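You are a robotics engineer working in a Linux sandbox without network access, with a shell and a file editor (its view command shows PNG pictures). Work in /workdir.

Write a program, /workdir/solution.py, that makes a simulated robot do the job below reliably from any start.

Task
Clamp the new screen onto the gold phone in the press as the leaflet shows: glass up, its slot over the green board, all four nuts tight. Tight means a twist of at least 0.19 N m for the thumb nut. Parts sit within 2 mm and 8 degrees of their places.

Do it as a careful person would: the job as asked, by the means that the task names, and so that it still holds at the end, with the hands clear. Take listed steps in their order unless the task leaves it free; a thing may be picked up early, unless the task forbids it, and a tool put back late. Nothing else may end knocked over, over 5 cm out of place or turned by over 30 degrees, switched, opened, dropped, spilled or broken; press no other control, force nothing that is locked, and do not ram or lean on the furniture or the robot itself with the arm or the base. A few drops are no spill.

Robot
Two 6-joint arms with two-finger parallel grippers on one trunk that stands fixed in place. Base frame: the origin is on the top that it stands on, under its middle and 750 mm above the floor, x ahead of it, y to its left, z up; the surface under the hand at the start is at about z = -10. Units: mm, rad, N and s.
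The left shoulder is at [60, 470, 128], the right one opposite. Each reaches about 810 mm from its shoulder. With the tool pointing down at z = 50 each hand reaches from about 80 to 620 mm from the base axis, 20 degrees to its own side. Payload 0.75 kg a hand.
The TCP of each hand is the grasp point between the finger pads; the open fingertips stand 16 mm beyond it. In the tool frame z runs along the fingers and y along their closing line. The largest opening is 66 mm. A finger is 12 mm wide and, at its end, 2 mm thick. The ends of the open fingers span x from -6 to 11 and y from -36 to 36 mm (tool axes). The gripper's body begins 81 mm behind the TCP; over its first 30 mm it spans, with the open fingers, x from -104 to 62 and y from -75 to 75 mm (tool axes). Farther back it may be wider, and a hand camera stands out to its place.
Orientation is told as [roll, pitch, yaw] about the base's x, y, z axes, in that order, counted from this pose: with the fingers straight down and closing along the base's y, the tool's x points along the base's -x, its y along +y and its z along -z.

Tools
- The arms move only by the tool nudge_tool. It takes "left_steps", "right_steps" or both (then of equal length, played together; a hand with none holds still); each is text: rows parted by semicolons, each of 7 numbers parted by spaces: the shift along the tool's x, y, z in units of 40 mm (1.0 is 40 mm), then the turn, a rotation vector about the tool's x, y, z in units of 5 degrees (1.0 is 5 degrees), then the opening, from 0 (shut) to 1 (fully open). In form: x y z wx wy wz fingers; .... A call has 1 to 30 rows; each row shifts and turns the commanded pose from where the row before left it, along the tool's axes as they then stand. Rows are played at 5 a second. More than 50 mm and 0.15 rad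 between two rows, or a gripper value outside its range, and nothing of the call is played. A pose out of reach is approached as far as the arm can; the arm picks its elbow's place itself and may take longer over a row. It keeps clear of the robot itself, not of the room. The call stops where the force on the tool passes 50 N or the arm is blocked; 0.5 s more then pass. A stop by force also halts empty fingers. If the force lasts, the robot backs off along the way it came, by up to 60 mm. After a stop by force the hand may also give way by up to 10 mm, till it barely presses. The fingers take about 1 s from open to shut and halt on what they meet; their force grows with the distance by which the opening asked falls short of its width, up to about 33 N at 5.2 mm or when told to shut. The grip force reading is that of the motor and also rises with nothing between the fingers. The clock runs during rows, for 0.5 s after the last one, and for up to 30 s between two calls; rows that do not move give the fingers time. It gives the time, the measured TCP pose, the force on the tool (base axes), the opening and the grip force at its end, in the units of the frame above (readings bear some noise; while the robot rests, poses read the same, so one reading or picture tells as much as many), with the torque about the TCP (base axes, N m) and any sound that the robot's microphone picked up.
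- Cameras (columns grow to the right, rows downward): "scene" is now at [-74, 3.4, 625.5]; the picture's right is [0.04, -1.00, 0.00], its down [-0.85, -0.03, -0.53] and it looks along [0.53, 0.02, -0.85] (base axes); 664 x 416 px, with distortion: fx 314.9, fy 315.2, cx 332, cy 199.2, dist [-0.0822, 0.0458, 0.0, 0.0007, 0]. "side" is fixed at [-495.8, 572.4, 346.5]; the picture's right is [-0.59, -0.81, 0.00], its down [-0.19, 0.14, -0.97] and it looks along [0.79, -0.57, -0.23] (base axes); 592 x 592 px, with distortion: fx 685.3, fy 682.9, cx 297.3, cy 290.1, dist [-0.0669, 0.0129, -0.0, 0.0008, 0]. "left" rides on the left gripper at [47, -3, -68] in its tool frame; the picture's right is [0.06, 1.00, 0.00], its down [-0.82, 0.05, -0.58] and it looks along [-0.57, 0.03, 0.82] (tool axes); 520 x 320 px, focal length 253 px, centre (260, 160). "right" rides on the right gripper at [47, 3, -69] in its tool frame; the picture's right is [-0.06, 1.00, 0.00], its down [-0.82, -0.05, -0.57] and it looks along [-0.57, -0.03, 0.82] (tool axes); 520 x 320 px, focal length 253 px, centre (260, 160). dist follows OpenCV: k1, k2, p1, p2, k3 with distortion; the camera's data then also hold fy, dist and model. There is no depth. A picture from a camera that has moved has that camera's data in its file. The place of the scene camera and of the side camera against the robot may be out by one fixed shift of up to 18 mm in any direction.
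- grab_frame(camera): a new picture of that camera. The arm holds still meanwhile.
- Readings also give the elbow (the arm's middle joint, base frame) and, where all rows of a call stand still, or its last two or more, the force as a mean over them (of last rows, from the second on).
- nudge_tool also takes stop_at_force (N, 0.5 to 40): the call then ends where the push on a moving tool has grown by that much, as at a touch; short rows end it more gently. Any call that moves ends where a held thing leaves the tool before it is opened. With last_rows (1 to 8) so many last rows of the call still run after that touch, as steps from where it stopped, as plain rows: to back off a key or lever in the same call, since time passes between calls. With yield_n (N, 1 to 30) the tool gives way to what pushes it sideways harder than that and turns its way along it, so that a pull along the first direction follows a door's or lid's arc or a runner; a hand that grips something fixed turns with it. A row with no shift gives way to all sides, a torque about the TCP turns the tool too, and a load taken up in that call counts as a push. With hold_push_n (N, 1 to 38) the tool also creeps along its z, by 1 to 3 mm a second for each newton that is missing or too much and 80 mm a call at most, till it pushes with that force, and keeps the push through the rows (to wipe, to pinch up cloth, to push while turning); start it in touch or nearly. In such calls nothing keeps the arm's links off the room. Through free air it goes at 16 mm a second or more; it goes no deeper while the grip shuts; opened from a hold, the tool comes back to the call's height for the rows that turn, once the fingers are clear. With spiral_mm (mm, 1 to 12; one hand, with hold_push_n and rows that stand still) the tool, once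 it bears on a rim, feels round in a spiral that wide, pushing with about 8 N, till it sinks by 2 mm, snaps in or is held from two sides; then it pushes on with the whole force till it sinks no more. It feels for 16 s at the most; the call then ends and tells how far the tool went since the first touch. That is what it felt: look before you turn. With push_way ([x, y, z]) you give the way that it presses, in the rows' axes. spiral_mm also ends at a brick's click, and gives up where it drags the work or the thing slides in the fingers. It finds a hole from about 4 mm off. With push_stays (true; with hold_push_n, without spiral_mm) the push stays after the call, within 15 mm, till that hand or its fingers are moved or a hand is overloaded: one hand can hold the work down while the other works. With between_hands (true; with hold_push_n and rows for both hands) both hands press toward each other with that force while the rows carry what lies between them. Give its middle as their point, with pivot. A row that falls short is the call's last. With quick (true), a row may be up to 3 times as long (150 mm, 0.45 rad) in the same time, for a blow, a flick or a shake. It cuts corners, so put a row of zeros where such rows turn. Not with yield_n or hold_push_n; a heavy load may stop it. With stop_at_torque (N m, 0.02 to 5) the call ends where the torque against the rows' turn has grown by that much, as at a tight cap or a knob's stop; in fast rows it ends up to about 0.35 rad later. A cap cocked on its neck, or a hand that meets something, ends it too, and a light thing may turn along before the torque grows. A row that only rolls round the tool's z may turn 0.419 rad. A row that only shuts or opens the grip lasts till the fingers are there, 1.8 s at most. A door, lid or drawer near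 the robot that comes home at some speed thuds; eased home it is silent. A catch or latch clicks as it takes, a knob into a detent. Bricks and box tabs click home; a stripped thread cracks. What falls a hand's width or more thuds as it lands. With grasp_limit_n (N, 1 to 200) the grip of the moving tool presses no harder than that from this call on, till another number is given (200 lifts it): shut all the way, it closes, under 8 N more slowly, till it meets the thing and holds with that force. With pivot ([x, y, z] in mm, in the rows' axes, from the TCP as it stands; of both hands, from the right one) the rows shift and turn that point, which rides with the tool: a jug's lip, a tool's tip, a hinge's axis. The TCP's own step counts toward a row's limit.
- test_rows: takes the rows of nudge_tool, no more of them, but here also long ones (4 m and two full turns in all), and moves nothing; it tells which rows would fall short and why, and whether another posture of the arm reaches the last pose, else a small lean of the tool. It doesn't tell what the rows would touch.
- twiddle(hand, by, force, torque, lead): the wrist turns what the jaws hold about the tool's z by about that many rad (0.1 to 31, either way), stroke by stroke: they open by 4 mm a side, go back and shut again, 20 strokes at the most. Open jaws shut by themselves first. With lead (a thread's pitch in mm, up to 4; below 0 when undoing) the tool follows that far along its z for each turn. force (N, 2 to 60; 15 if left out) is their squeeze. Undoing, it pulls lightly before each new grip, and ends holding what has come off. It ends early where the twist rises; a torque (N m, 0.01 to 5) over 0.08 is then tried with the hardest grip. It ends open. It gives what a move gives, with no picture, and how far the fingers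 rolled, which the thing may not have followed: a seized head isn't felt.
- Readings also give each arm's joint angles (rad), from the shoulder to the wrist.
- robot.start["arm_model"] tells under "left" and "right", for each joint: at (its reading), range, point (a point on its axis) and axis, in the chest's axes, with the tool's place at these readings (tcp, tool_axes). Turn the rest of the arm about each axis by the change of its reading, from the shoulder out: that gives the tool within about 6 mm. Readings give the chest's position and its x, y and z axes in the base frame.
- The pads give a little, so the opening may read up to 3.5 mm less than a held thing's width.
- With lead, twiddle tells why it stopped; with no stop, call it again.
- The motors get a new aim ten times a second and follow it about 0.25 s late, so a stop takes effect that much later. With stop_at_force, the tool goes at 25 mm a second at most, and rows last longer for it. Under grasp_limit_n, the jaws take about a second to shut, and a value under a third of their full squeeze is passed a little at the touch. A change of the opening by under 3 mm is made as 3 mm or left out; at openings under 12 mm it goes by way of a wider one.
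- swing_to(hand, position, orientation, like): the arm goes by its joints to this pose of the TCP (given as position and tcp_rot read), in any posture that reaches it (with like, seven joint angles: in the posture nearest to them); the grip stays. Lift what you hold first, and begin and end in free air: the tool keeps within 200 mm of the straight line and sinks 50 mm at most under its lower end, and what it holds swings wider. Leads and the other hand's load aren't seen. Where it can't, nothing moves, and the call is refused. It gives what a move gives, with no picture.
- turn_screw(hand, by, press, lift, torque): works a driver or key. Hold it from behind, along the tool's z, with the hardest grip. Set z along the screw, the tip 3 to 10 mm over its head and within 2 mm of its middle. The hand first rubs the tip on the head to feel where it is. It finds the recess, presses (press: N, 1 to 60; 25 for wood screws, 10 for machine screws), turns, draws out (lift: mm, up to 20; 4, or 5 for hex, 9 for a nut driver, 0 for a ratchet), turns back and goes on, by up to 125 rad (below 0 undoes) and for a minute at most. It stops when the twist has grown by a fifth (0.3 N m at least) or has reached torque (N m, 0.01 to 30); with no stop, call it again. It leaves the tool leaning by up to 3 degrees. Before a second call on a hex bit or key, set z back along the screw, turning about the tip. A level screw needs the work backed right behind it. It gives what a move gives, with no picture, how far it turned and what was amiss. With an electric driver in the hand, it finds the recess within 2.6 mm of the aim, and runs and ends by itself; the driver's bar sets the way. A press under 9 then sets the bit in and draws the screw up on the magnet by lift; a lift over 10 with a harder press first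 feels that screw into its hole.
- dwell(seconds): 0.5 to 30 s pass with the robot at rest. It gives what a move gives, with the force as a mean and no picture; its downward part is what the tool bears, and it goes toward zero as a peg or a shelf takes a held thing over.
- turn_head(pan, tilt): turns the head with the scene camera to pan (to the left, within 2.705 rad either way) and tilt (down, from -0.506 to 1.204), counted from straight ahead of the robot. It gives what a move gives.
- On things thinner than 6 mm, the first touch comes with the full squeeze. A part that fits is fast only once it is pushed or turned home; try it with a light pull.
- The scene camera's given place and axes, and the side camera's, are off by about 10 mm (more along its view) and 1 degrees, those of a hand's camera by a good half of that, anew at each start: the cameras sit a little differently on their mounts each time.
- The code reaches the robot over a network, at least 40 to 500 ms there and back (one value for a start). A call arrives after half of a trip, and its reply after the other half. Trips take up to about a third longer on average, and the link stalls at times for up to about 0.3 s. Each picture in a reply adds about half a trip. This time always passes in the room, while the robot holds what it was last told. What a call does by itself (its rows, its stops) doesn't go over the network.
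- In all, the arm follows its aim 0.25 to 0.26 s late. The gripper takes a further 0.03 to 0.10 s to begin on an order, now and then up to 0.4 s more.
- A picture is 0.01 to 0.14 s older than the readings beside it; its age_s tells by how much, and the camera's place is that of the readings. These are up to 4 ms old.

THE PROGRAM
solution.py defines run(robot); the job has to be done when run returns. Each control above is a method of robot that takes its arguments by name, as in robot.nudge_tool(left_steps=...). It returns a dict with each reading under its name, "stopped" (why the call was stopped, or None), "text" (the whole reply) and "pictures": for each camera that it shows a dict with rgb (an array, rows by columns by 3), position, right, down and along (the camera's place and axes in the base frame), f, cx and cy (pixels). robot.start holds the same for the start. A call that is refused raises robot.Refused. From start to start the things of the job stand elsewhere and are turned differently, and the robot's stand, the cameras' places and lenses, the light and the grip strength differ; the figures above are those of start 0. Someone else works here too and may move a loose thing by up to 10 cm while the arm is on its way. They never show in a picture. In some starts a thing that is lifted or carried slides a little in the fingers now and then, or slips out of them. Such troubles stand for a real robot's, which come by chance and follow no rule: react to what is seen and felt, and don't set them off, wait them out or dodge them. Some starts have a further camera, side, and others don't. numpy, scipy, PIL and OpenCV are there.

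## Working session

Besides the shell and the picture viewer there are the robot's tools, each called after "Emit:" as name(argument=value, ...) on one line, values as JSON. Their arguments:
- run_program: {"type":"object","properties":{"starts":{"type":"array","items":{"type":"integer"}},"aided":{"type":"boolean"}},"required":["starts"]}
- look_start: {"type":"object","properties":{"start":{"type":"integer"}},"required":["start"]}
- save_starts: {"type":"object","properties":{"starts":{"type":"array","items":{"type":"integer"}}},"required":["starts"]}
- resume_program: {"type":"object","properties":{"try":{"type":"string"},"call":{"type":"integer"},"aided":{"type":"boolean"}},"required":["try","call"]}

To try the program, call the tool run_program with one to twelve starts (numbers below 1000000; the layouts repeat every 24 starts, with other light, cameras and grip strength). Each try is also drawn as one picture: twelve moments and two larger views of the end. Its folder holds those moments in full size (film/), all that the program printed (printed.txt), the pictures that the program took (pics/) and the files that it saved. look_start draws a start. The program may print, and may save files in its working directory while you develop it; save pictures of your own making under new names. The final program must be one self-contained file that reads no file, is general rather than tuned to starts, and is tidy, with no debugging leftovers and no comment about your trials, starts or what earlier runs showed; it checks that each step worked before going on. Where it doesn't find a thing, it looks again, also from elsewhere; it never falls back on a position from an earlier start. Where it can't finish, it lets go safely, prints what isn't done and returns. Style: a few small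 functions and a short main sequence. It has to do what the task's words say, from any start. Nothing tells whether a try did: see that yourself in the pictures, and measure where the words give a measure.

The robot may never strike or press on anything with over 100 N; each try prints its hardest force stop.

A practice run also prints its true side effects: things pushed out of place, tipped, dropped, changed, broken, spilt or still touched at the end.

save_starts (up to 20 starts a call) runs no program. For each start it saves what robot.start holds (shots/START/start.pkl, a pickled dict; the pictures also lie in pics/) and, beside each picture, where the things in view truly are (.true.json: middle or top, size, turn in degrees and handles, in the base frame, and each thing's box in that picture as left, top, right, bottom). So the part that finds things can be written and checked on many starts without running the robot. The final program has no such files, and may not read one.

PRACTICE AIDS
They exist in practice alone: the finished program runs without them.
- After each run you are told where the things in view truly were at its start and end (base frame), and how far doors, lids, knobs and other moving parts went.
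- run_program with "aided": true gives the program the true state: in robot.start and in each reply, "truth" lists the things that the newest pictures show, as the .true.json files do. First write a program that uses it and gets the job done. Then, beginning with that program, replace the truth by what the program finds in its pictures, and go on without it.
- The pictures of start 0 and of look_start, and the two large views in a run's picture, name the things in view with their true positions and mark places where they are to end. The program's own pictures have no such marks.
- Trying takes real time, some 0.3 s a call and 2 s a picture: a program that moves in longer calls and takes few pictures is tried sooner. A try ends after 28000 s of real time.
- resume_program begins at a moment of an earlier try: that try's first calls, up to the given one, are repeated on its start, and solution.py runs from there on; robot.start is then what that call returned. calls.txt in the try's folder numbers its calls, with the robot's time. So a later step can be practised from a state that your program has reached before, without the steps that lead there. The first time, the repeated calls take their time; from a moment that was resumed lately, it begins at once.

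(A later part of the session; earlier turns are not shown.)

```bash
cd /workdir && ls && wc -l src/*.py
```

```text
aims.pkl
dev
ed.py
lint.py
mk
mont.py
old
p1.py
p2.py
p3.py
p4.py
p5.py
p6.py
p7.py
p8.py
pics
plot.py
rooms.pkl
runs
shots
solution.py
src
src_ctx4
src_ctx6
src_ctx7
src_ctx8
start0
t17.pkl
t17.py
t18.py
t19.py
t20.pkl
t20.py
t21.py
t22.py
t23.py
t24.py
t25.py
t26.py
t27.py
t28.py
t29.py
t30.py
t31.py
t32.py
t33.py
t34.py
t35.py
t36.py
t37.py
t38.py
t39.py
t40.py
t41.py
t42.py
t43.py
t44.py
t45.py
t46.py
t47.py
t48.py
t49.py
t50.py
t51.py
t52.py
t53.py
t54.py
t55.py
t56.py
t_load.py
tc.py
tr.py
trace.txt
tt
tx.py
v
vl.py
vm.py
vz.py
x_aim.py
x_cal.py
x_dev.py
x_ej.py
x_jos.py
x_rel.py
x_step.py
x_tr.py
x_tw.py
zoom.py
  589 src/a_core.py
   64 src/b_find.py
   98 src/c_calib.py
  318 src/d_world.py
  105 src/e_plan.py
  233 src/f_act.py
  146 src/g_nuts.py
   82 src/h_job.py
 1635 total
```

```bash
cd /workdir && cat src/a_core.py
```

```text
"""Clamp a new screen onto a phone in a screw press, in the order of the press's leaflet.

Lengths are in mm and angles in rad. Poses are 4 x 4 matrices. A part's frame lies at the middle of
its underside. A hand's frame lies between the fingertips, with z toward the wrist and x away from
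the hand's camera. The kit's measures are nominal; their common scale is measured at each start.
"""
from collections import namedtuple
from contextlib import suppress
from copy import copy
from itertools import islice, product

import cv2
import numpy as np
from numpy import pi
from numpy.linalg import inv, norm
from scipy.linalg import block_diag
from scipy.optimize import least_squares
from scipy.spatial.transform import Rotation


class Trouble(Exception):
    """A step did not work out."""


# ---------------------------------------------------------------- poses

def pose(place=(0, 0, 0), turn=(0, 0, 0)):
    frame = np.eye(4)
    frame[:3, :3] = cv2.Rodrigues(np.array(turn, float))[0]
    frame[:3, 3] = place
    return frame


def level(place, yaw=0.0):
    return pose(place, (0, 0, yaw))


def from_axes(place, axes):
    return pose(place, Rotation.from_matrix(np.transpose(axes)).as_rotvec())


def twist(frame):
    return np.r_[frame[:3, 3], Rotation.from_matrix(frame[:3, :3]).as_rotvec()]


def apply(frame, points):
    return np.asarray(points) @ frame[:3, :3].T + frame[:3, 3]


def raised(frame, height):
    return pose((0, 0, height)) @ frame


def at_height(frame, height):
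    return raised(frame, height - frame[2, 3])


def sized(frame, scale):
    return pose(frame[:3, 3] * (scale - 1)) @ frame


def bearing(vector):
    return np.arctan2(vector[1], vector[0])


def wrapped(angle):
    return (angle + pi) % (2 * pi) - pi


def apart(a, b):
    return norm(a[:2, 3] - b[:2, 3])


def spread(*deviations):
    return np.diag(np.square(deviations))


# ---------------------------------------------------------------- shapes

# Colours weigh a picture's red, green, blue and shine.
DARK = np.array([-1, -1, -1, 0]) / 3
GOLD = np.array([0.5, 0.3, -0.8, 0])
BLUE = np.array([-0.5, -0.2, 0.7, 0])
RED = np.array([0.8, -0.7, -0.1, 0])
GREEN = np.array([-0.6, 0.8, -0.2, 0])
YELLOW = np.array([0.26, 0.66, -0.68, 0])
SHINE = np.array([0, 0, 0, 0.7])

DECK = 14
HOLES = [(68.5, 0), (50, 36), (50, -36), (-50, 36), (-50, -36), (-68.5, 0)]
STUDS = [(31, 48), (-31, -48), (31, -48), (-31, 48)]
STUD_TOP = 72
SLABS = {"phone": (124, 59, 8), "screen": (123.5, 58.5, 2.4), "pad": (123, 58, 6),
         "plate": (123, 58, 10), "bar": (122, 18, 10), "tray": (120, 74, 14), "cradle": (116, 50, 11),
         "press": (180, 124, DECK)}
ROUNDS = {"peg": [(9, 5.8), (30, 5.8), (36, 3.6)], "washer": [(0, 9.4), (6, 9.4)],
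          "nut": [(4, 12.9), (14, 12.9)]}
STACK = {"phone": 2, "screen": 10, "pad": 12.4, "plate": 18.4}
PIN = 2.8
TOPPLED = pose((-20, 0, 6), (0, pi / 2, 0))
SLOPE = pose(turn=(0, -pi / 3, 0))


def block(xs, ys, zs):
    return np.stack(np.meshgrid(xs, ys, zs), -1).reshape(-1, 3)


def ring(x, y, z, radius, count=24):
    turn = np.arange(count) * 2 * pi / count
    return np.c_[x + radius * np.cos(turn), y + radius * np.sin(turn), np.full(count, z)]


def oblong(length, width, z, radius=0.01, x=0.0):
    turn = (np.arange(4)[:, None] + np.linspace(0, 1, 5)).ravel() * pi / 2
    signs = np.repeat([(1, 1), (-1, 1), (-1, -1), (1, -1)], 5, axis=0)
    corners = signs * (length / 2 - radius, width / 2 - radius) + (x, 0)
    return np.c_[corners + radius * np.c_[np.cos(turn), np.sin(turn)], np.full(20, z)]


def edges(line, colour, count, closed=True):
    """Rows of point, tangent and the colour that the line's left side has more of."""
    line = np.vstack([line, line[:1]]) if closed else np.array(line, float)
    steps = np.diff(line, axis=0)
    ends = np.cumsum(norm(steps, axis=1))
    along = (np.arange(count) + 0.5) / count * ends[-1]
    index = np.searchsorted(ends, along)
    tangents = steps[index] / norm(steps[index], axis=1, keepdims=True)
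    points = line[index + 1] - tangents * (ends[index] - along)[:, None]
    return np.c_[points, tangents, np.tile(colour, (count, 1))]


def silhouette(points, eye):
    """The points that bound a convex body, anticlockwise as the eye sees them."""
    back = (eye - points.mean(0)) / norm(eye - points.mean(0))
    across = np.cross((0.1, 1, 0.2), back)
    rays = (points - eye) / ((eye - points) @ back)[:, None]
    plane = np.c_[rays @ across, rays @ np.cross(back, across)]
    return points[cv2.convexHull(np.float32(plane * 1000), returnPoints=False).ravel()]


def hidden(spots, points, eye):
    """Which of these spots the eye sees within the bounds of a convex body, or close beside them."""
    rays = silhouette(points, eye) - eye
    outward = np.cross(rays, np.roll(rays, -1, axis=0))
    return ((spots - eye) @ outward.T < 2 * norm(outward, axis=1)).all(1)


def body(kind):
    if kind == "toppled peg":
        return apply(TOPPLED, np.vstack([body("peg"), ring(0, 0, 0, PIN)]))
    if kind == "leaflet":
        return apply(SLOPE, block((5, 220), (-216, 216), 0))
    if kind in ROUNDS:
        return np.vstack([ring(0, 0, z, radius) for z, radius in ROUNDS[kind]])
    length, width, height = SLABS[kind]
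    return np.vstack([oblong(length, width, z, 8 if 50 < width < 60 else 1) for z in (0, height)])


def press_edges(eye):
    rim = edges(oblong(180, 124, DECK), BLUE, 120)
    rim[np.cross(eye - rim[:, :3], rim[:, 3:6])[:, 2] > 0, 6:] -= 0.7 * DARK
    found = [rim, edges(oblong(116, 52, DECK + 2), DARK, 60)]
    found += [edges(ring(x, y, DECK, 2.95), DARK, 10) for x, y in HOLES]
    for x, y in STUDS:
        side = np.cross((0, 0, 1), eye - (x, y, 0))
        side *= 4.05 / norm(side)
        low, high = np.array([x, y, DECK + 35]), np.array([x, y, DECK + 47])
        found += [edges([low + side, high + side], -DARK, 5, False),
                  edges([high - side, low - side], -DARK, 5, False)]
    return found


def peg_edges(eye):
    pin = edges(silhouette(np.vstack([ring(0, 0, z, PIN) for z in (0.5, 9)]), eye), GOLD, 20)
    points = pin[:, :3]
    crossing = points + (eye - points) * (9 - points[:, 2:]) / np.maximum(eye[2] - points[:, 2:], 1e-6)
    return [edges(silhouette(body("peg"), eye), GOLD, 48),
            pin[(points[:, 2] < 8) & (norm(crossing[:, :2], axis=1) > 6.5)]]


def outline(kind, eye):
    """The edges of a thing that an eye in its frame sees."""
    if kind == "press":
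        return np.vstack(press_edges(eye))
    if kind == "peg":
        return np.vstack(peg_edges(eye))
    if kind == "toppled peg":
        rows = outline("peg", apply(inv(TOPPLED), eye))
        return np.c_[apply(TOPPLED, rows[:, :3]), rows[:, 3:6] @ TOPPLED[:3, :3].T, [SHINE] * len(rows)]
    if kind == "leaflet":
        line = apply(SLOPE, [(150, 216, 0), (0, 216, 0), (0, -216, 0), (150, -216, 0)])
        return edges(line, BLUE - DARK, 70, False)
    if kind == "corner":
        return edges([(-450, 0, 0), (0, 0, 0), (0, 300, 0)], GOLD, 80, False)
    top = body(kind)[:, 2].max()
    face = body(kind)[body(kind)[:, 2] == top]
    if kind == "washer":
        shaded = norm(eye) < 180  # under the hand, its face is no brighter than its side
        rim = (silhouette(body(kind), eye), YELLOW) if shaded else (ring(0, 0, top, 9.9), GOLD - DARK)
        found = [edges(*rim, 48), edges(ring(0, 0, top, 4.3), DARK, 16)]
    elif kind == "nut":
        found = [edges(silhouette(body(kind), eye), DARK + BLUE, 48), edges(ring(0, 0, top, 4.25), DARK, 12)]
    elif kind == "phone":
        found = [edges(oblong(118, 54, top, 6), 0.6 * DARK + BLUE, 60),
                 edges(oblong(67.5, 40.2, top, 1, -11.6), DARK, 32),
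                 edges(oblong(22.7, 43.5, top, x=43.2), GREEN, 32)]
    elif kind == "screen":
        found = [edges(face, BLUE - DARK, 60), edges(oblong(92, 51.5, top), DARK, 60),
                 edges(oblong(2.6, 19, top, 1.2, 53.8), DARK, 14)]
    elif kind == "bar":
        found = [edges(silhouette(body(kind), eye), RED, 70)]
        found += [edges(ring(x, 0, top, 4.1), DARK, 12) for x in (-48, 48)]
    elif kind == "tray":
        found = [edges(face, -DARK, 50)]
        found += [edges(ring(x, y, top, 3.5), DARK, 6) for x in (-42, 0, 42) for y in (-21, 21)]
    else:
        found = [edges(face, BLUE - 0.4 * DARK * (kind == "plate"), 90)]
    return np.vstack(found)


def finger_corners(width, side, up):
    """A finger's section, up from its tip: near outer, near inner, far inner and far outer corner."""
    near, far = -8.25 - 0.2 * up, 1.7 + 0.362 * up
    inner, outer = side * (width / 2 + 0.1 * up), side * (width / 2 + 1.65 + 0.436 * up)
    return np.array([(near, outer, up), (near, inner, up), (far, inner, up), (far, outer, up)])


def finger_edges(width):
    found = []
    for side in (1, -1):
        tip, root = finger_corners(width, side, 0), finger_corners(width, side, 36)
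        for line, count in (([root[0], tip[0]], 24), (tip[1:3], 10), ([tip[2], root[2]], 24)):
            found.append(edges(line[::side], DARK, count, False))
    return np.vstack(found)


# ---------------------------------------------------------------- pictures

EDGE_BIAS = 0.25


class View:
    """A picture with the pose of its camera. Its shine is what is golder or brighter than the ground around."""

    def __init__(self, picture, camera, fingers=()):
        rgb = cv2.GaussianBlur(np.float32(picture["rgb"]), (0, 0), 0.7)
        self.camera = camera
        self.focal = np.array([picture["f"], picture.get("fy", picture["f"])])
        self.centre = np.array([picture["cx"], picture["cy"]]) - 0.5
        self.lens = picture.get("dist", (0, 0))
        self.free = np.pad(np.ones_like(rgb[4:, 4:, 0]), 2)
        self.free = self.without(fingers).free
        ground = np.uint8(np.where(self.free[..., None], rgb, np.median(rgb[self.free > 0], axis=0)))
        ground = cv2.medianBlur(ground, min(int(50 * self.focal[0] / abs(self.eye[2])), 150) | 1)
        excess = np.log((rgb + 12) / (ground + 12.0))
        shine = np.tanh(2.5 * np.maximum(excess @ np.c_[GOLD, -DARK][:3], 0).sum(-1))
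        shine = cv2.morphologyEx(shine, cv2.MORPH_CLOSE, np.ones((3, 3)))
        self.image = np.float32(np.dstack([rgb + 12, 100 * np.exp(shine)]))
        self.log = np.log(self.image)

    @property
    def eye(self):
        return self.camera[:3, 3]

    def pixels(self, points):
        local = apply(inv(self.camera), points)
        flat = local[..., :2] / np.maximum(local[..., 2:], 1)
        square = np.minimum((flat ** 2).sum(-1, keepdims=True), 2)
        return flat * (1 + self.lens[0] * square + self.lens[1] * square ** 2) * self.focal + self.centre

    @staticmethod
    def read(image, pixels):
        """The image's values at these pixels; zero outside it."""
        spots = np.float32(pixels).reshape(-1, 2)
        padded = np.resize(spots, (len(spots) // 512 + 1, 512, 2))
        values = cv2.remap(image, padded, None, cv2.INTER_LINEAR).reshape(-1, *image.shape[2:])
        return values[:len(spots)].reshape(pixels.shape[:-1] + image.shape[2:])

    def without(self, bodies):
        """This view, with what lies behind these convex bodies left out of all fits."""
        view = copy(self)
        view.free = self.free.copy()
        for points in bodies:
            hull = cv2.convexHull(np.int32(np.clip(self.pixels(points), -9999, 9999)))
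            cv2.fillConvexPoly(view.free, hull, 0)
            cv2.polylines(view.free, [hull], True, 0, 7)
        return view

    def edge_gaps(self, spots, normals, colours, reach):
        """How far along each normal an edge lies, which spots are in view and which have an edge."""
        steps = np.arange(-reach - 1, reach + 1.1, 0.5)
        strip = self.read(self.image, spots[:, None] + steps[:, None] * normals[:, None])
        slope = (strip[:, :-2] - strip[:, 2:]) / (strip.mean(1, keepdims=True) + 1)
        strength, steps = np.einsum("nsc,nc->ns", slope, colours), steps[1:-1]
        low, mid, high = strength[:, :-2], strength[:, 1:-1], strength[:, 2:]
        peaks = mid * (mid >= low) * (mid >= high) * np.exp(-0.5 * (steps[1:-1] / reach) ** 2)
        best = np.arange(len(spots)), peaks.argmax(1)
        shift = (low - high)[best] / np.minimum((low - 2 * mid + high)[best], -1e-9) / 4
        gaps = steps[1:-1][best[1]] + np.clip(shift, -0.5, 0.5)
        seen = self.read(self.free, spots) > 0.99
        return gaps, seen, seen & (peaks[best] > 0.02)

    def fit(self, shape, guess, doubt, slop, about=None):
        """The pose near the guess at which a shape's edges meet the picture's.

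        doubt is the guess's covariance as a twist in its own frame, or in the frame `about`; slop is
        how far its edges may lie from their places. Also gives the share of the edges in view that
        are met, and the doubt that is left.
        """
        about = guess if about is None else about
        inside, prior, state = inv(about) @ guess, block_diag(inv(doubt), EDGE_BIAS ** -2), np.zeros(7)
        widest = max(slop * self.focal[0] / norm(self.eye - guess[:3, 3]), 2.5)

        def placed(x):
            return about @ pose(x[:3], x[3:6]) @ inside

        for reach in [*np.geomspace(widest, 2, 2 + int(2.5 * np.log(widest / 2))), 2]:
            rows = shape(apply(inv(placed(state)), self.eye))
            spots = self.pixels(apply(placed(state), rows[:, :3]))
            along = self.pixels(apply(placed(state), rows[:, :3] + 0.1 * rows[:, 3:6])) - spots
            normals = along[:, ::-1] * (-1, 1) / (norm(along, axis=1, keepdims=True) + 1e-9)
            gaps, seen, found = self.edge_gaps(spots + state[6] * normals, normals, rows[:, 6:], reach)
            moved = [self.pixels(apply(placed(state + step), rows[:, :3])) for step in np.eye(7)[:6] * 1e-4]
            slopes = np.c_[((moved - spots) * normals).sum(-1).T * 1e4, np.ones(len(rows))]
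            step = np.zeros(7)
            for _ in range(8):
                weights = found / (1 + ((gaps - slopes @ step) * 4 / reach) ** 2)
                weights *= 4 * min(1, 30 / (weights.sum() + 1))
                left = inv(slopes.T * weights @ slopes + prior)
                step = left @ (slopes.T * weights @ gaps - prior @ state)
            state += step
        met = found & (abs(gaps - slopes @ step) < 0.9)
        return placed(state), met.sum() / max(seen.sum(), 10, 0.1 * len(rows)), left[:6, :6]

    def match(self, shape, eye, places, yaws, gap):
        """Scores a shape, seen from this eye, at many level poses by the contrast across its edges."""
        rows = shape(eye)
        inward = np.cross(eye - rows[:, :3], rows[:, 3:6])
        inward *= gap / norm(inward, axis=1, keepdims=True)
        pairs = np.array([rows[:, :3] + inward, rows[:, :3] - inward])
        scores, chosen = np.zeros(len(places)), np.arange(len(places))
        for stride in (5, 1):
            x, y, z = np.moveaxis(pairs[:, ::stride], -1, 0)
            for part in np.array_split(chosen, len(chosen) // 4000 + 1):
                cos, sin = np.cos(yaws[part, None, None]), np.sin(yaws[part, None, None])
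                turned = np.stack([cos * x - sin * y, sin * x + cos * y, z + 0 * cos], -1)
                spots = self.pixels(turned + places[part, None, None])
                values, seen = self.read(self.log, spots), self.read(self.free, spots).min(1) > 0.99
                contrast = np.tanh(((values[:, 0] - values[:, 1]) * rows[::stride, 6:]).sum(-1) / 0.2)
                scores[part] = (contrast * seen).sum(1) / np.maximum(seen.sum(1), 0.7 * x.shape[1])
            chosen = np.argsort(-scores)[:1500] if stride > 1 else chosen[np.argsort(-scores[chosen])]
        return [(level(places[index], yaws[index]), scores[index]) for index in chosen]


# ---------------------------------------------------------------- arms

TIPS = pose((0, 0, 16), (0, pi, 0))
FULL_OPENING = 66
WRIST = (0, 0, 216)
PADS = np.array([-2.5, 0, 0])
SPAN = 599
GRIPPER = np.vstack([block((-62, -46, -31), (-21, -7, 7, 21), (68, 97)),
                     block((-32, 0, 32), np.linspace(-75, 75, 11), (97, 130)),
                     block((55, 80, 104), (-30, 0, 30), (108, 150))]
                    + [ring(0, 0, z, 48, 10) for z in (170, 220, 260)])


def finger_bodies(width):
    for side in (1, -1):
        corners = [finger_corners(width, side, up) for up in (0, 45)]
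        yield np.vstack(corners + [corners[1] + (-8, 0, 5)])
        yield block((-22, 16), side * (width / 2 + np.array([8, 34])), (56, 85))


def camera_of(picture):
    return from_axes(picture["position"], [picture[axis] for axis in ("right", "down", "along")])


class Arm:
    """An arm with the errors of its joints' zeros and of its camera's mount taken out."""

    def __init__(self, robot, name):
        model, used = robot.start["arm_model"][name], [0, 1, 3, 4, 5, 6]
        chest = np.array(robot.start["chest position"])
        self.robot, self.name, self.side = robot, name, 1 if name == "left" else -1
        self.zero, self.axes = np.array(model["at"])[used], np.array(model["axis"])[used]
        self.axes /= norm(self.axes, axis=1, keepdims=True)
        self.pivots = np.array(model["point"])[used] + chest
        self.home = from_axes(model["tcp"] + chest, model["tool_axes"]) @ TIPS
        self.limits = np.array(model["range"])[used]
        self.offsets, self.lead, self.opening = np.zeros(6), np.zeros(6), FULL_OPENING
        self.note(robot.start)
        self.mount = inv(self.hand) @ camera_of(robot.start["pictures"][name])
        self.told_mount, self.snaps = self.mount, 1

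    def forward(self, joints):
        """The hand's pose at these joint angles, and its Jacobian."""
        frame, axes, pivots = np.eye(4), [], []
        for axis, pivot, angle in zip(self.axes, self.pivots, joints - self.zero):
            axes.append(frame[:3, :3] @ axis)
            pivots.append(apply(frame, pivot))
            frame = frame @ pose(pivot, axis * angle) @ pose(-pivot)
        frame = frame @ self.home
        return frame, np.c_[np.cross(axes, frame[:3, 3] - pivots), axes].T

    def solve(self, target, joints):
        for _ in range(60):
            frame, jacobian = self.forward(joints)
            step = np.linalg.solve(jacobian, np.r_[(target - frame)[:3, 3], twist(target @ inv(frame))[3:]])
            joints = joints + step / max(1, abs(step).max() / 0.3)
            if abs(step).max() < 1e-5:
                return joints
        raise Trouble("a pose is out of the %s arm's reach" % self.name)

    def note(self, reply):
        place, angles = reply[self.name + "_position"], reply[self.name + "_tcp_rot"]
        tool = pose(place, Rotation.from_euler("xyz", angles).as_rotvec()) @ pose(turn=(0, pi, 0))
        self.joints = self.solve(tool @ TIPS, np.delete(reply[self.name + "_joint angles"], 2))
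        self.width, self.stopped = reply[self.name + "_width"], reply.get("stopped")
        self.support, self.torque = reply[self.name + "_wrist_force"][2], reply[self.name + "_wrist_torque"][2]

    @property
    def hand(self):
        return self.forward(self.joints + self.offsets)[0]

    @property
    def roll(self):
        return self.side * self.joints[5]

    def outward(self, frame):
        """The way from the shoulder to the wrist with the hand at this pose."""
        return apply(frame, WRIST) - self.pivots[1]

    def within_reach(self, frame):
        """This pose, drawn in as far as the arm needs, or pushed out till the elbow is clear of the wall."""
        way, radii = self.outward(frame), np.arange(160, 400, 5)
        heading = way[:2] / norm(way[:2])
        lean = np.arctan2(way[2], radii) + np.arccos(np.minimum(np.hypot(way[2], radii) / SPAN, 1)) + 0.28
        nearest = radii[np.argmax(50 * abs(heading[0]) - 320 * np.cos(lean) * heading[1] < 125)]
        radius = np.clip(norm(way[:2]), nearest, np.sqrt(max(SPAN ** 2 - way[2] ** 2, 0)))
        return pose((*heading * radius - way[:2], 0)) @ frame

    def posture(self, frame):
        """The motor angles that put the hand at this pose."""
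        joints = self.solve(frame, np.array([bearing(self.outward(frame)), 0.4, 1.4, 0, 1.4, 0]))
        if wrapped(joints[4]) < 0:
            joints = self.solve(frame, joints * (1, 1, 1, 1, -1, 1) + (0, 0, 0, pi, 0, pi))
        return wrapped(joints - self.offsets)

    def reaches(self, frame):
        """Whether the arm can hold this pose clear of its joints' limits and of a straight wrist."""
        if apart(self.within_reach(frame), frame) > 2:
            return False
        try:
            joints = self.posture(frame)
        except Trouble:
            return False
        inside = (self.limits[:, 0] + 0.07 < joints) & (joints < self.limits[:, 1] - 0.07)
        return inside.all() and joints[2] > 0.3 and abs(joints[3]) < 1.7 and joints[4] > 0.4

    def allowed(self, *frames):
        """Whether the robot lets the arm go through these poses, near as they are to its body."""
        path = [self.joints + self.lead, *map(self.posture, frames)]
        reply = self.robot.test_rows(**self.steps((*self.row(a, b), 1) for a, b in zip(path, path[1:])))
        return "robot's body" not in reply["text"]

    def sight_line(self, frame):
        """Points on the way from the camera to the fingertips, with the hand at this pose."""
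        return apply(frame, np.linspace(self.mount[:3, 3], PADS - (0, 0, 8), 25)[:18])

    def viewpoint(self, point, height, back, swing=0.0):
        """A pose that shows a point between the fingers, from about this far above and back from it."""
        place = apply(level(point, bearing(point - self.pivots[1]) + swing), (-back, 0, height))
        for _ in range(4):
            way = point - place
            pitch = 0.4 - np.arctan2(norm(way[:2]), height)
            frame = self.within_reach(level(place, bearing(way)) @ pose(turn=(0, pitch, 0)))
            place = frame[:3, 3]
        return frame

    def slack(self):
        """How far each joint's command has to lead it before friction lets it move."""
        stretch = (norm(self.outward(self.hand)[:2]) / 575) ** 2
        return np.array([3.5, 6 + 9 * stretch, 5 + 4 * stretch, 1.5, 1.5, 4]) / 1000

    def route(self, joints, target, pace):
        """Motor angles along a straight line; the wrist rolls the way that stays within its range."""
        start, goal = self.forward(joints + self.offsets)[0], self.posture(target)
        roll = goal[5] - joints[5]
        end = self.forward(np.r_[goal[:5], joints[5]] + self.offsets)[0]
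        shift, turn = (end - start)[:3, 3], twist(inv(start) @ end)[3:]
        count = int(np.ceil(1.25 * max(norm(shift) / pace, (norm(turn) + abs(roll)) / 0.125) + 1e-9))
        path, joints = [], joints + self.offsets
        for share in np.arange(1, count + 1) / count:
            share -= np.sin(2 * pi * share) / (8 * pi)
            joints = self.solve(pose(shift * share) @ start @ pose(turn=turn * share), joints)
            path.append(joints - self.offsets + np.eye(6)[5] * roll * share)
        return path

    def row(self, start, end):
        """The step between two sets of motor angles, in nudge_tool's units."""
        tools = [self.forward(joints)[0] @ inv(TIPS) for joints in (start, end)]
        return twist(inv(tools[0]) @ tools[1]) / np.repeat([40, np.radians(5)], 3)

    def steps(self, rows):
        return {self.name + "_steps": "; ".join(" ".join("%.5f" % value for value in row) for row in rows)}

    def send(self, rows, aim, options):
        self.note(self.robot.nudge_tool(**self.steps(rows), **options))
        self.lead = np.zeros(6) if self.stopped else aim - self.joints

    def play(self, aims, **options):
        """Leads the joints' commands through these angles, from the present command on."""
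        path = [self.joints + self.lead]
        for aim in aims:
            shift, turn = norm(self.row(path[-1], aim).reshape(2, 3), axis=1)
            path += list(np.linspace(path[-1], aim, 2 + int(max(shift / 1.2, turn / 1.65)))[1:])
        for start in range(0, len(path) - 1, 30):
            part = path[start:start + 31]
            rows = [(*self.row(a, b), self.opening / FULL_OPENING) for a, b in zip(part, part[1:])]
            self.send(rows, part[-1], options)
            if self.stopped:
                break

    def push(self, *targets, pace=35, **options):
        """Moves along straight lines, on which the hand may meet something."""
        slack, path, lead, aims = self.slack(), [self.joints], self.lead, []
        for target in targets:
            path += self.route(path[-1], target, pace)
            path += path[-1:] * 2
        for start, end in zip(path, path[1:]):
            lead = np.clip(lead + 8 * (end - start), -slack, slack)
            aims += [end + lead] if aims else [start + lead, end + lead]
        self.play(aims + aims[-1:], **options)
        return lead

    def move(self, *targets, pace=35):
        """Moves through free air, where nothing but friction keeps the joints from their commands."""
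        self.lead = self.push(*targets, pace=pace)
        if self.stopped:
            raise Trouble("the %s arm was stopped: %s" % (self.name, self.stopped))

    def travel(self, target, height):
        """Goes to a pose, crossing the table no lower than this height."""
        ends = [self.within_reach(at_height(frame, height)) for frame in (self.hand, target) if frame[2, 3] < height - 5]
        self.move(*ends, target)

    def trim(self, point, shift):
        """Shifts a point of the hand's frame sideways, by the wrist alone."""
        frame, jacobian = self.forward(self.joints + self.offsets)
        lever = frame[:3, :3] @ point
        slopes = (jacobian[:3] + np.cross(jacobian[3:].T, lever).T)[:2, 3:5]
        lead = self.lead
        self.play([self.joints + lead + np.r_[0, 0, 0, np.linalg.solve(slopes, shift), 0]] * 3)
        self.lead = lead
        self.snap()

    def swivel(self, point, angle):
        """Turns the hand clockwise about a point of its frame."""
        aim = self.joints + self.lead
        self.play([self.solve(self.forward(aim)[0] @ level(point, -angle) @ pose(-point), aim)])

    def ease(self):
        """Takes the push out of the joints' commands."""
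        self.play([self.joints])

    def grip(self, opening, **options):
        self.opening = min(opening, FULL_OPENING)
        self.play([self.joints + self.lead] * 2, **options)

    def turn(self, angle):
        """Rolls the wrist clockwise."""
        count = int(abs(angle) / 0.415) + 1
        row = (0, 0, 0, 0, 0, np.degrees(angle / count) / 5, self.opening / FULL_OPENING)
        self.send([row] * count, self.joints + self.lead - np.eye(6)[5] * self.side * angle, {})

    def snap(self):
        """A picture from the hand; its camera's place also gives the finest reading of the joints."""
        picture = self.robot.grab_frame(camera=self.name)["pictures"][self.name]
        self.snaps += 1
        drift = twist(inv(self.forward(self.joints)[0] @ self.told_mount) @ camera_of(picture)) / self.snaps
        self.told_mount = self.told_mount @ pose(drift[:3], drift[3:])
        self.joints = self.solve(camera_of(picture) @ inv(self.told_mount), self.joints)
        return picture

    def look(self):
        picture = self.snap()
        fingers = [apply(self.hand, points) for points in finger_bodies(self.width)]
        return View(picture, self.hand @ self.mount, fingers)
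```

```bash
cd /workdir && cat src/f_act.py
```

```text
# ---------------------------------------------------------------- handling parts

CARRY = 110
DRIFT = 0.6  # a hand that is pushed down strays away from its shoulder
SQUEEZE = {"screen": 12, "pad": 8, "phone": 20}


def above(bench, arm, frame):
    """The nearest pose over this one at which the hand and its load clear the low things."""
    cloud = GRIPPER if bench.load is None else np.vstack([GRIPPER, bench.load.points()])
    lowest = min(frame[2, 3], apply(frame, cloud)[:, 2].min())
    return arm.within_reach(raised(frame, max(0, bench.table + CARRY - lowest)))


def carry(bench, arm, target):
    """Takes the hand to a place above a pose, over the low things and round the tall ones."""
    bench.use(arm)
    cloud = np.vstack([hand_cloud(arm.width)] + ([bench.load.points()] if bench.load else []))
    ends = [above(bench, arm, frame) for frame in (arm.hand, target)]
    round_about = [arm.within_reach(level((260, end[1, 3], end[2, 3]), bearing(end[:, 0]))) for end in ends]

    def room(way):
        path, solids = [arm.posture(way[0])], bench.fixtures()
        with suppress(Trouble):
            for frame in way[1:]:
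                path += arm.route(path[-1], frame, 35)
            return min(gaps(apply(arm.forward(joints + arm.offsets)[0], cloud), solids).min() for joints in path)
        return -np.inf

    arm.move(*max([ends, [ends[0], *round_about, ends[1]]], key=lambda way: min(room(way), 12) - len(way)))


def aim(arm, point, place, tolerance):
    """Brings a point of the hand's frame over a place.

    The arm never comes to rest twice at quite the same spot, so each further miss counts for less.
    """
    count = 1
    for _ in range(5):
        miss = (place - apply(arm.hand, point))[:2]
        if norm(miss) < tolerance * count:
            break
        if norm(miss) > 4:
            arm.move(pose((*miss, 0)) @ arm.hand)
        else:
            arm.trim(point, miss / count)
            count += 1


class Load:
    """A part in a hand."""

    def __init__(self, bench, arm, thing, grip):
        self.bench, self.arm, self.thing, self.part, self.grip = bench, arm, thing, thing.part, grip
        self.slide = spread(2, 0.3, {"pad": 0.1, "washer": 0.3}.get(self.part, 1), 0.005, 0.02, 0.005)
        self.doubt = self.slide / (4 if self.part == "peg" else 1)

    @property
    def frame(self):
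        return self.arm.hand @ self.grip

    def points(self):
        return apply(self.grip, body(self.part) * self.thing.scale)

    def fit(self, view, doubt, slop, swivel=0.0):
        """Fits the part's outline near its last place; the rubber pad is narrower in the grip."""
        hand, kind = self.arm.hand, self.part
        guess = hand @ pose(turn=(0, swivel, 0)) @ self.grip
        return max((view.fit(scaled(kind, self.thing.scale * np.array([1, width, 1])), guess, doubt, slop, hand)
                    for width in ((0.97, 0.985, 0.955, 1) if kind == "pad" else (1,))), key=lambda fit: fit[1])

    def follow(self, view):
        """Follows the part where it has slid or swivelled in the fingers."""
        fits = [self.fit(view, self.doubt, 2 * self.doubt[0, 0] ** 0.5)]
        if fits[0][1] < 0.85:
            fits += [self.fit(view, self.slide, 4), self.fit(view, 9 * self.slide, 12)]
        if fits[0][1] < 0.5 and self.part == "peg":
            fits += [self.fit(view, spread(2, 0.3, 2, 0.005, 0.15, 0.005), 3, swivel)
                     for swivel in (0.3, -0.3, 0.6, -0.6, 0.9, -0.9)]
        frame, share, doubt = max(fits, key=lambda fit: fit[1] + 0.15 * (fit is fits[0]))
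        if share > 0.6:
            self.grip, self.doubt = inv(self.arm.hand) @ frame, doubt + self.slide / 25

    def look(self):
        """Checks on the part, unless a stud hides it; gives the view past it."""
        view = self.arm.look()
        if not holds(self.arm, self.thing):
            raise Trouble("the %s is not in the hand" % self.part)
        if self.bench.room(self.arm.sight_line(self.arm.hand)) > 4:
            self.follow(view)
        return view.without([apply(self.arm.hand, self.points())])


def holds(arm, thing):
    return abs(arm.width + 1.5 - WIDTHS[thing.part] * thing.scale) < 4


def pick(bench, move):
    """Takes a thing up, if it still lies as the move has it; tells whether it did."""
    arm, thing, axis = move.arm, move.thing, move.thing.upright()[:3, 2]

    def target():
        return min(grasps(bench, thing, *move.style), key=lambda hand: norm((hand - move.pick)[:3, :3]))

    arm.opening = FULL_OPENING
    behind = above(bench, arm, move.pick @ pose((-35 * (thing.part in SLABS), 0, 0)))
    carry(bench, arm, behind if bench.room(apply(behind, hand_cloud(FULL_OPENING))) > 12 else move.pick)
    bench.update(arm.look())
    shift, turn = norm(twist(inv(move.pick) @ target()).reshape(2, 3), axis=1)
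    if thing not in bench.loose() or shift > 10 or turn > 0.3 or axis @ thing.upright()[:3, 2] < 0:
        return False
    arm.grip(opening_for(thing))
    top = thing.points()[:, 2].max() + 6
    arm.move(above(bench, arm, target()), at_height(target(), max(bench.table + OVER_PEGS, top + 25)))
    arm.move(at_height(target(), top))
    if thing.rate(arm.look(), 4) < 0.3:
        bench.doubt(thing)
        raise Trouble("the %s is not under the hand" % thing.part)
    aim(arm, PADS, apply(target(), PADS), 0.7 if thing.part in STACK else 1.5)
    arm.push(at_height(arm.hand, target()[2, 3] - 1))
    if not lower(arm, target()[2, 3] + 2) or not thing.refit(arm.look(), 3):
        raise Trouble("the fingers do not get round the %s" % thing.part)
    aim(arm, PADS, apply(target(), PADS), 1.5)
    grip = inv(target()) @ thing.upright()
    grip[[0, 2], 3] = (inv(arm.hand) @ thing.upright())[[0, 2], 3]
    arm.grip(0, grasp_limit_n=SQUEEZE.get(thing.part, 200))
    bench.take(thing)
    bench.load = Load(bench, arm, thing, grip)
    arm.move(raised(arm.hand, 25))
    bench.load.look()
    return True


def lower(arm, height):
    """Lowers the hand to a height with a gentle push; tells whether it got there."""
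    start = arm.hand
    for beyond in (2.5, 4.5, 6.5):
        if arm.hand[2, 3] > height:
            arm.push(at_height(start, height - beyond))
        if arm.support > 8 or arm.stopped:
            break
    return arm.hand[2, 3] <= height


def release(bench):
    """Lets a part settle in a slack grip before the fingers open."""
    load, bench.load = bench.load, None
    load.arm.ease()
    load.arm.grip(0, grasp_limit_n=3)
    load.arm.grip(opening_for(load.thing))
    load.arm.move(raised(load.arm.hand, max(bench.table + OVER_STUDS + 4 - load.arm.hand[2, 3], 35)))
    load.arm.grip(FULL_OPENING)


def confirm(bench, part, seat):
    """Makes sure that a part lies on its seat, with further looks from above if need be."""
    arm, place = bench.active, apply(bench.press.frame, seat[:3, 3])
    bench.fitted.append((part, seat))
    for swing in (None, 0, 0.9, -0.9):
        if swing is not None:
            arm.travel(arm.viewpoint(place, 125, 40, swing), bench.table + CARRY + 5)
        view = arm.look()
        bench.see_press(view)
        if bench.seated(view, part, seat):
            return
    bench.fitted.pop()
    raise Trouble("the %s does not lie on its seat" % part)


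def approach(bench, target, height):
    """Brings the load to this height over its seat; tells whether the press was seen on the way."""
    load, arm = bench.load, bench.load.arm
    carry(bench, arm, target())
    bench.press.forget()
    seen = bench.see_press(load.look())
    if seen or load.part != "peg":
        arm.move(raised(target(), max(height + 14, bench.table + OVER_STUDS - 5 - target()[2, 3])))
        arm.move(raised(target(), height))
        seen = bench.see_press(load.look()) or seen
    return seen


def fit_in(bench, seats):
    """Puts the part in the hand onto one of these seats, which are given in the press's frame."""
    load, arm, part = bench.load, bench.load.arm, bench.load.part
    planned = next(ways_to_put(bench, arm, load.thing, load.grip, bench.press.frame @ seats), None)
    if planned is None:
        raise Trouble("the %s lies too far off in the hand" % part)
    seat = min(seats, key=lambda seat: norm(bench.press.frame @ seat @ inv(load.grip) - planned[1]))

    def target():
        return bench.press.frame @ seat @ inv(load.grip)

    depth = (DECK if part == "peg" else DECK + 27 if part in STACK else STUD_TOP) * bench.scale - seat[2, 3]
    if not approach(bench, target, depth + 4):
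        bench.find_press()
        if not approach(bench, target, depth + 4) and part == "peg":
            raise Trouble("the press is not where it was")
    for search in (0, 0, 1.2, -1.2, 2.2, -2.2):
        short = apply(level((0, 0, 0), bearing(arm.outward(target()))), (-DRIFT, 0, 0))
        place = (bench.press.frame @ seat)[:3, 3] + short + search * arm.hand[:3, 0]
        aim(arm, load.grip[:3, 3], place, 0.35 if part == "peg" else 0.5)
        last = -0.7 if part in ROUNDS else 2 + max(0, load.grip[2, 3])  # fingertips under a slab land on the stack
        for height in np.linspace(depth - 1.2, last, int(depth // 15) + 2):
            if not lower(arm, target()[2, 3] + height):
                break
        if part == "peg":
            load.look()
        off = inv(bench.press.frame @ seat) @ load.frame
        if off[2, 2] < 0.97:
            raise Trouble("the %s has turned in the fingers" % part)
        if off[2, 3] < max(3.5, depth - 9) and norm(off[:2, 3]) < 4:
            release(bench)
            return confirm(bench, part, seat)
        arm.move(raised(arm.hand, 12))
        arm.move(raised(target(), depth + 4))
        bench.see_press(load.look())
    raise Trouble("the %s does not go in" % part)


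def set_down(bench, goals):
    """Puts the part in the hand on the table at one of these poses, if it can."""
    load, arm = bench.load, bench.load.arm
    for _, target in ways_to_put(bench, arm, load.thing, load.grip, goals):
        carry(bench, arm, target)
        arm.move(raised(target, 15))
        lower(arm, target[2, 3])
        release(bench)
        bench.update(arm.look())
        return True
    return False
```

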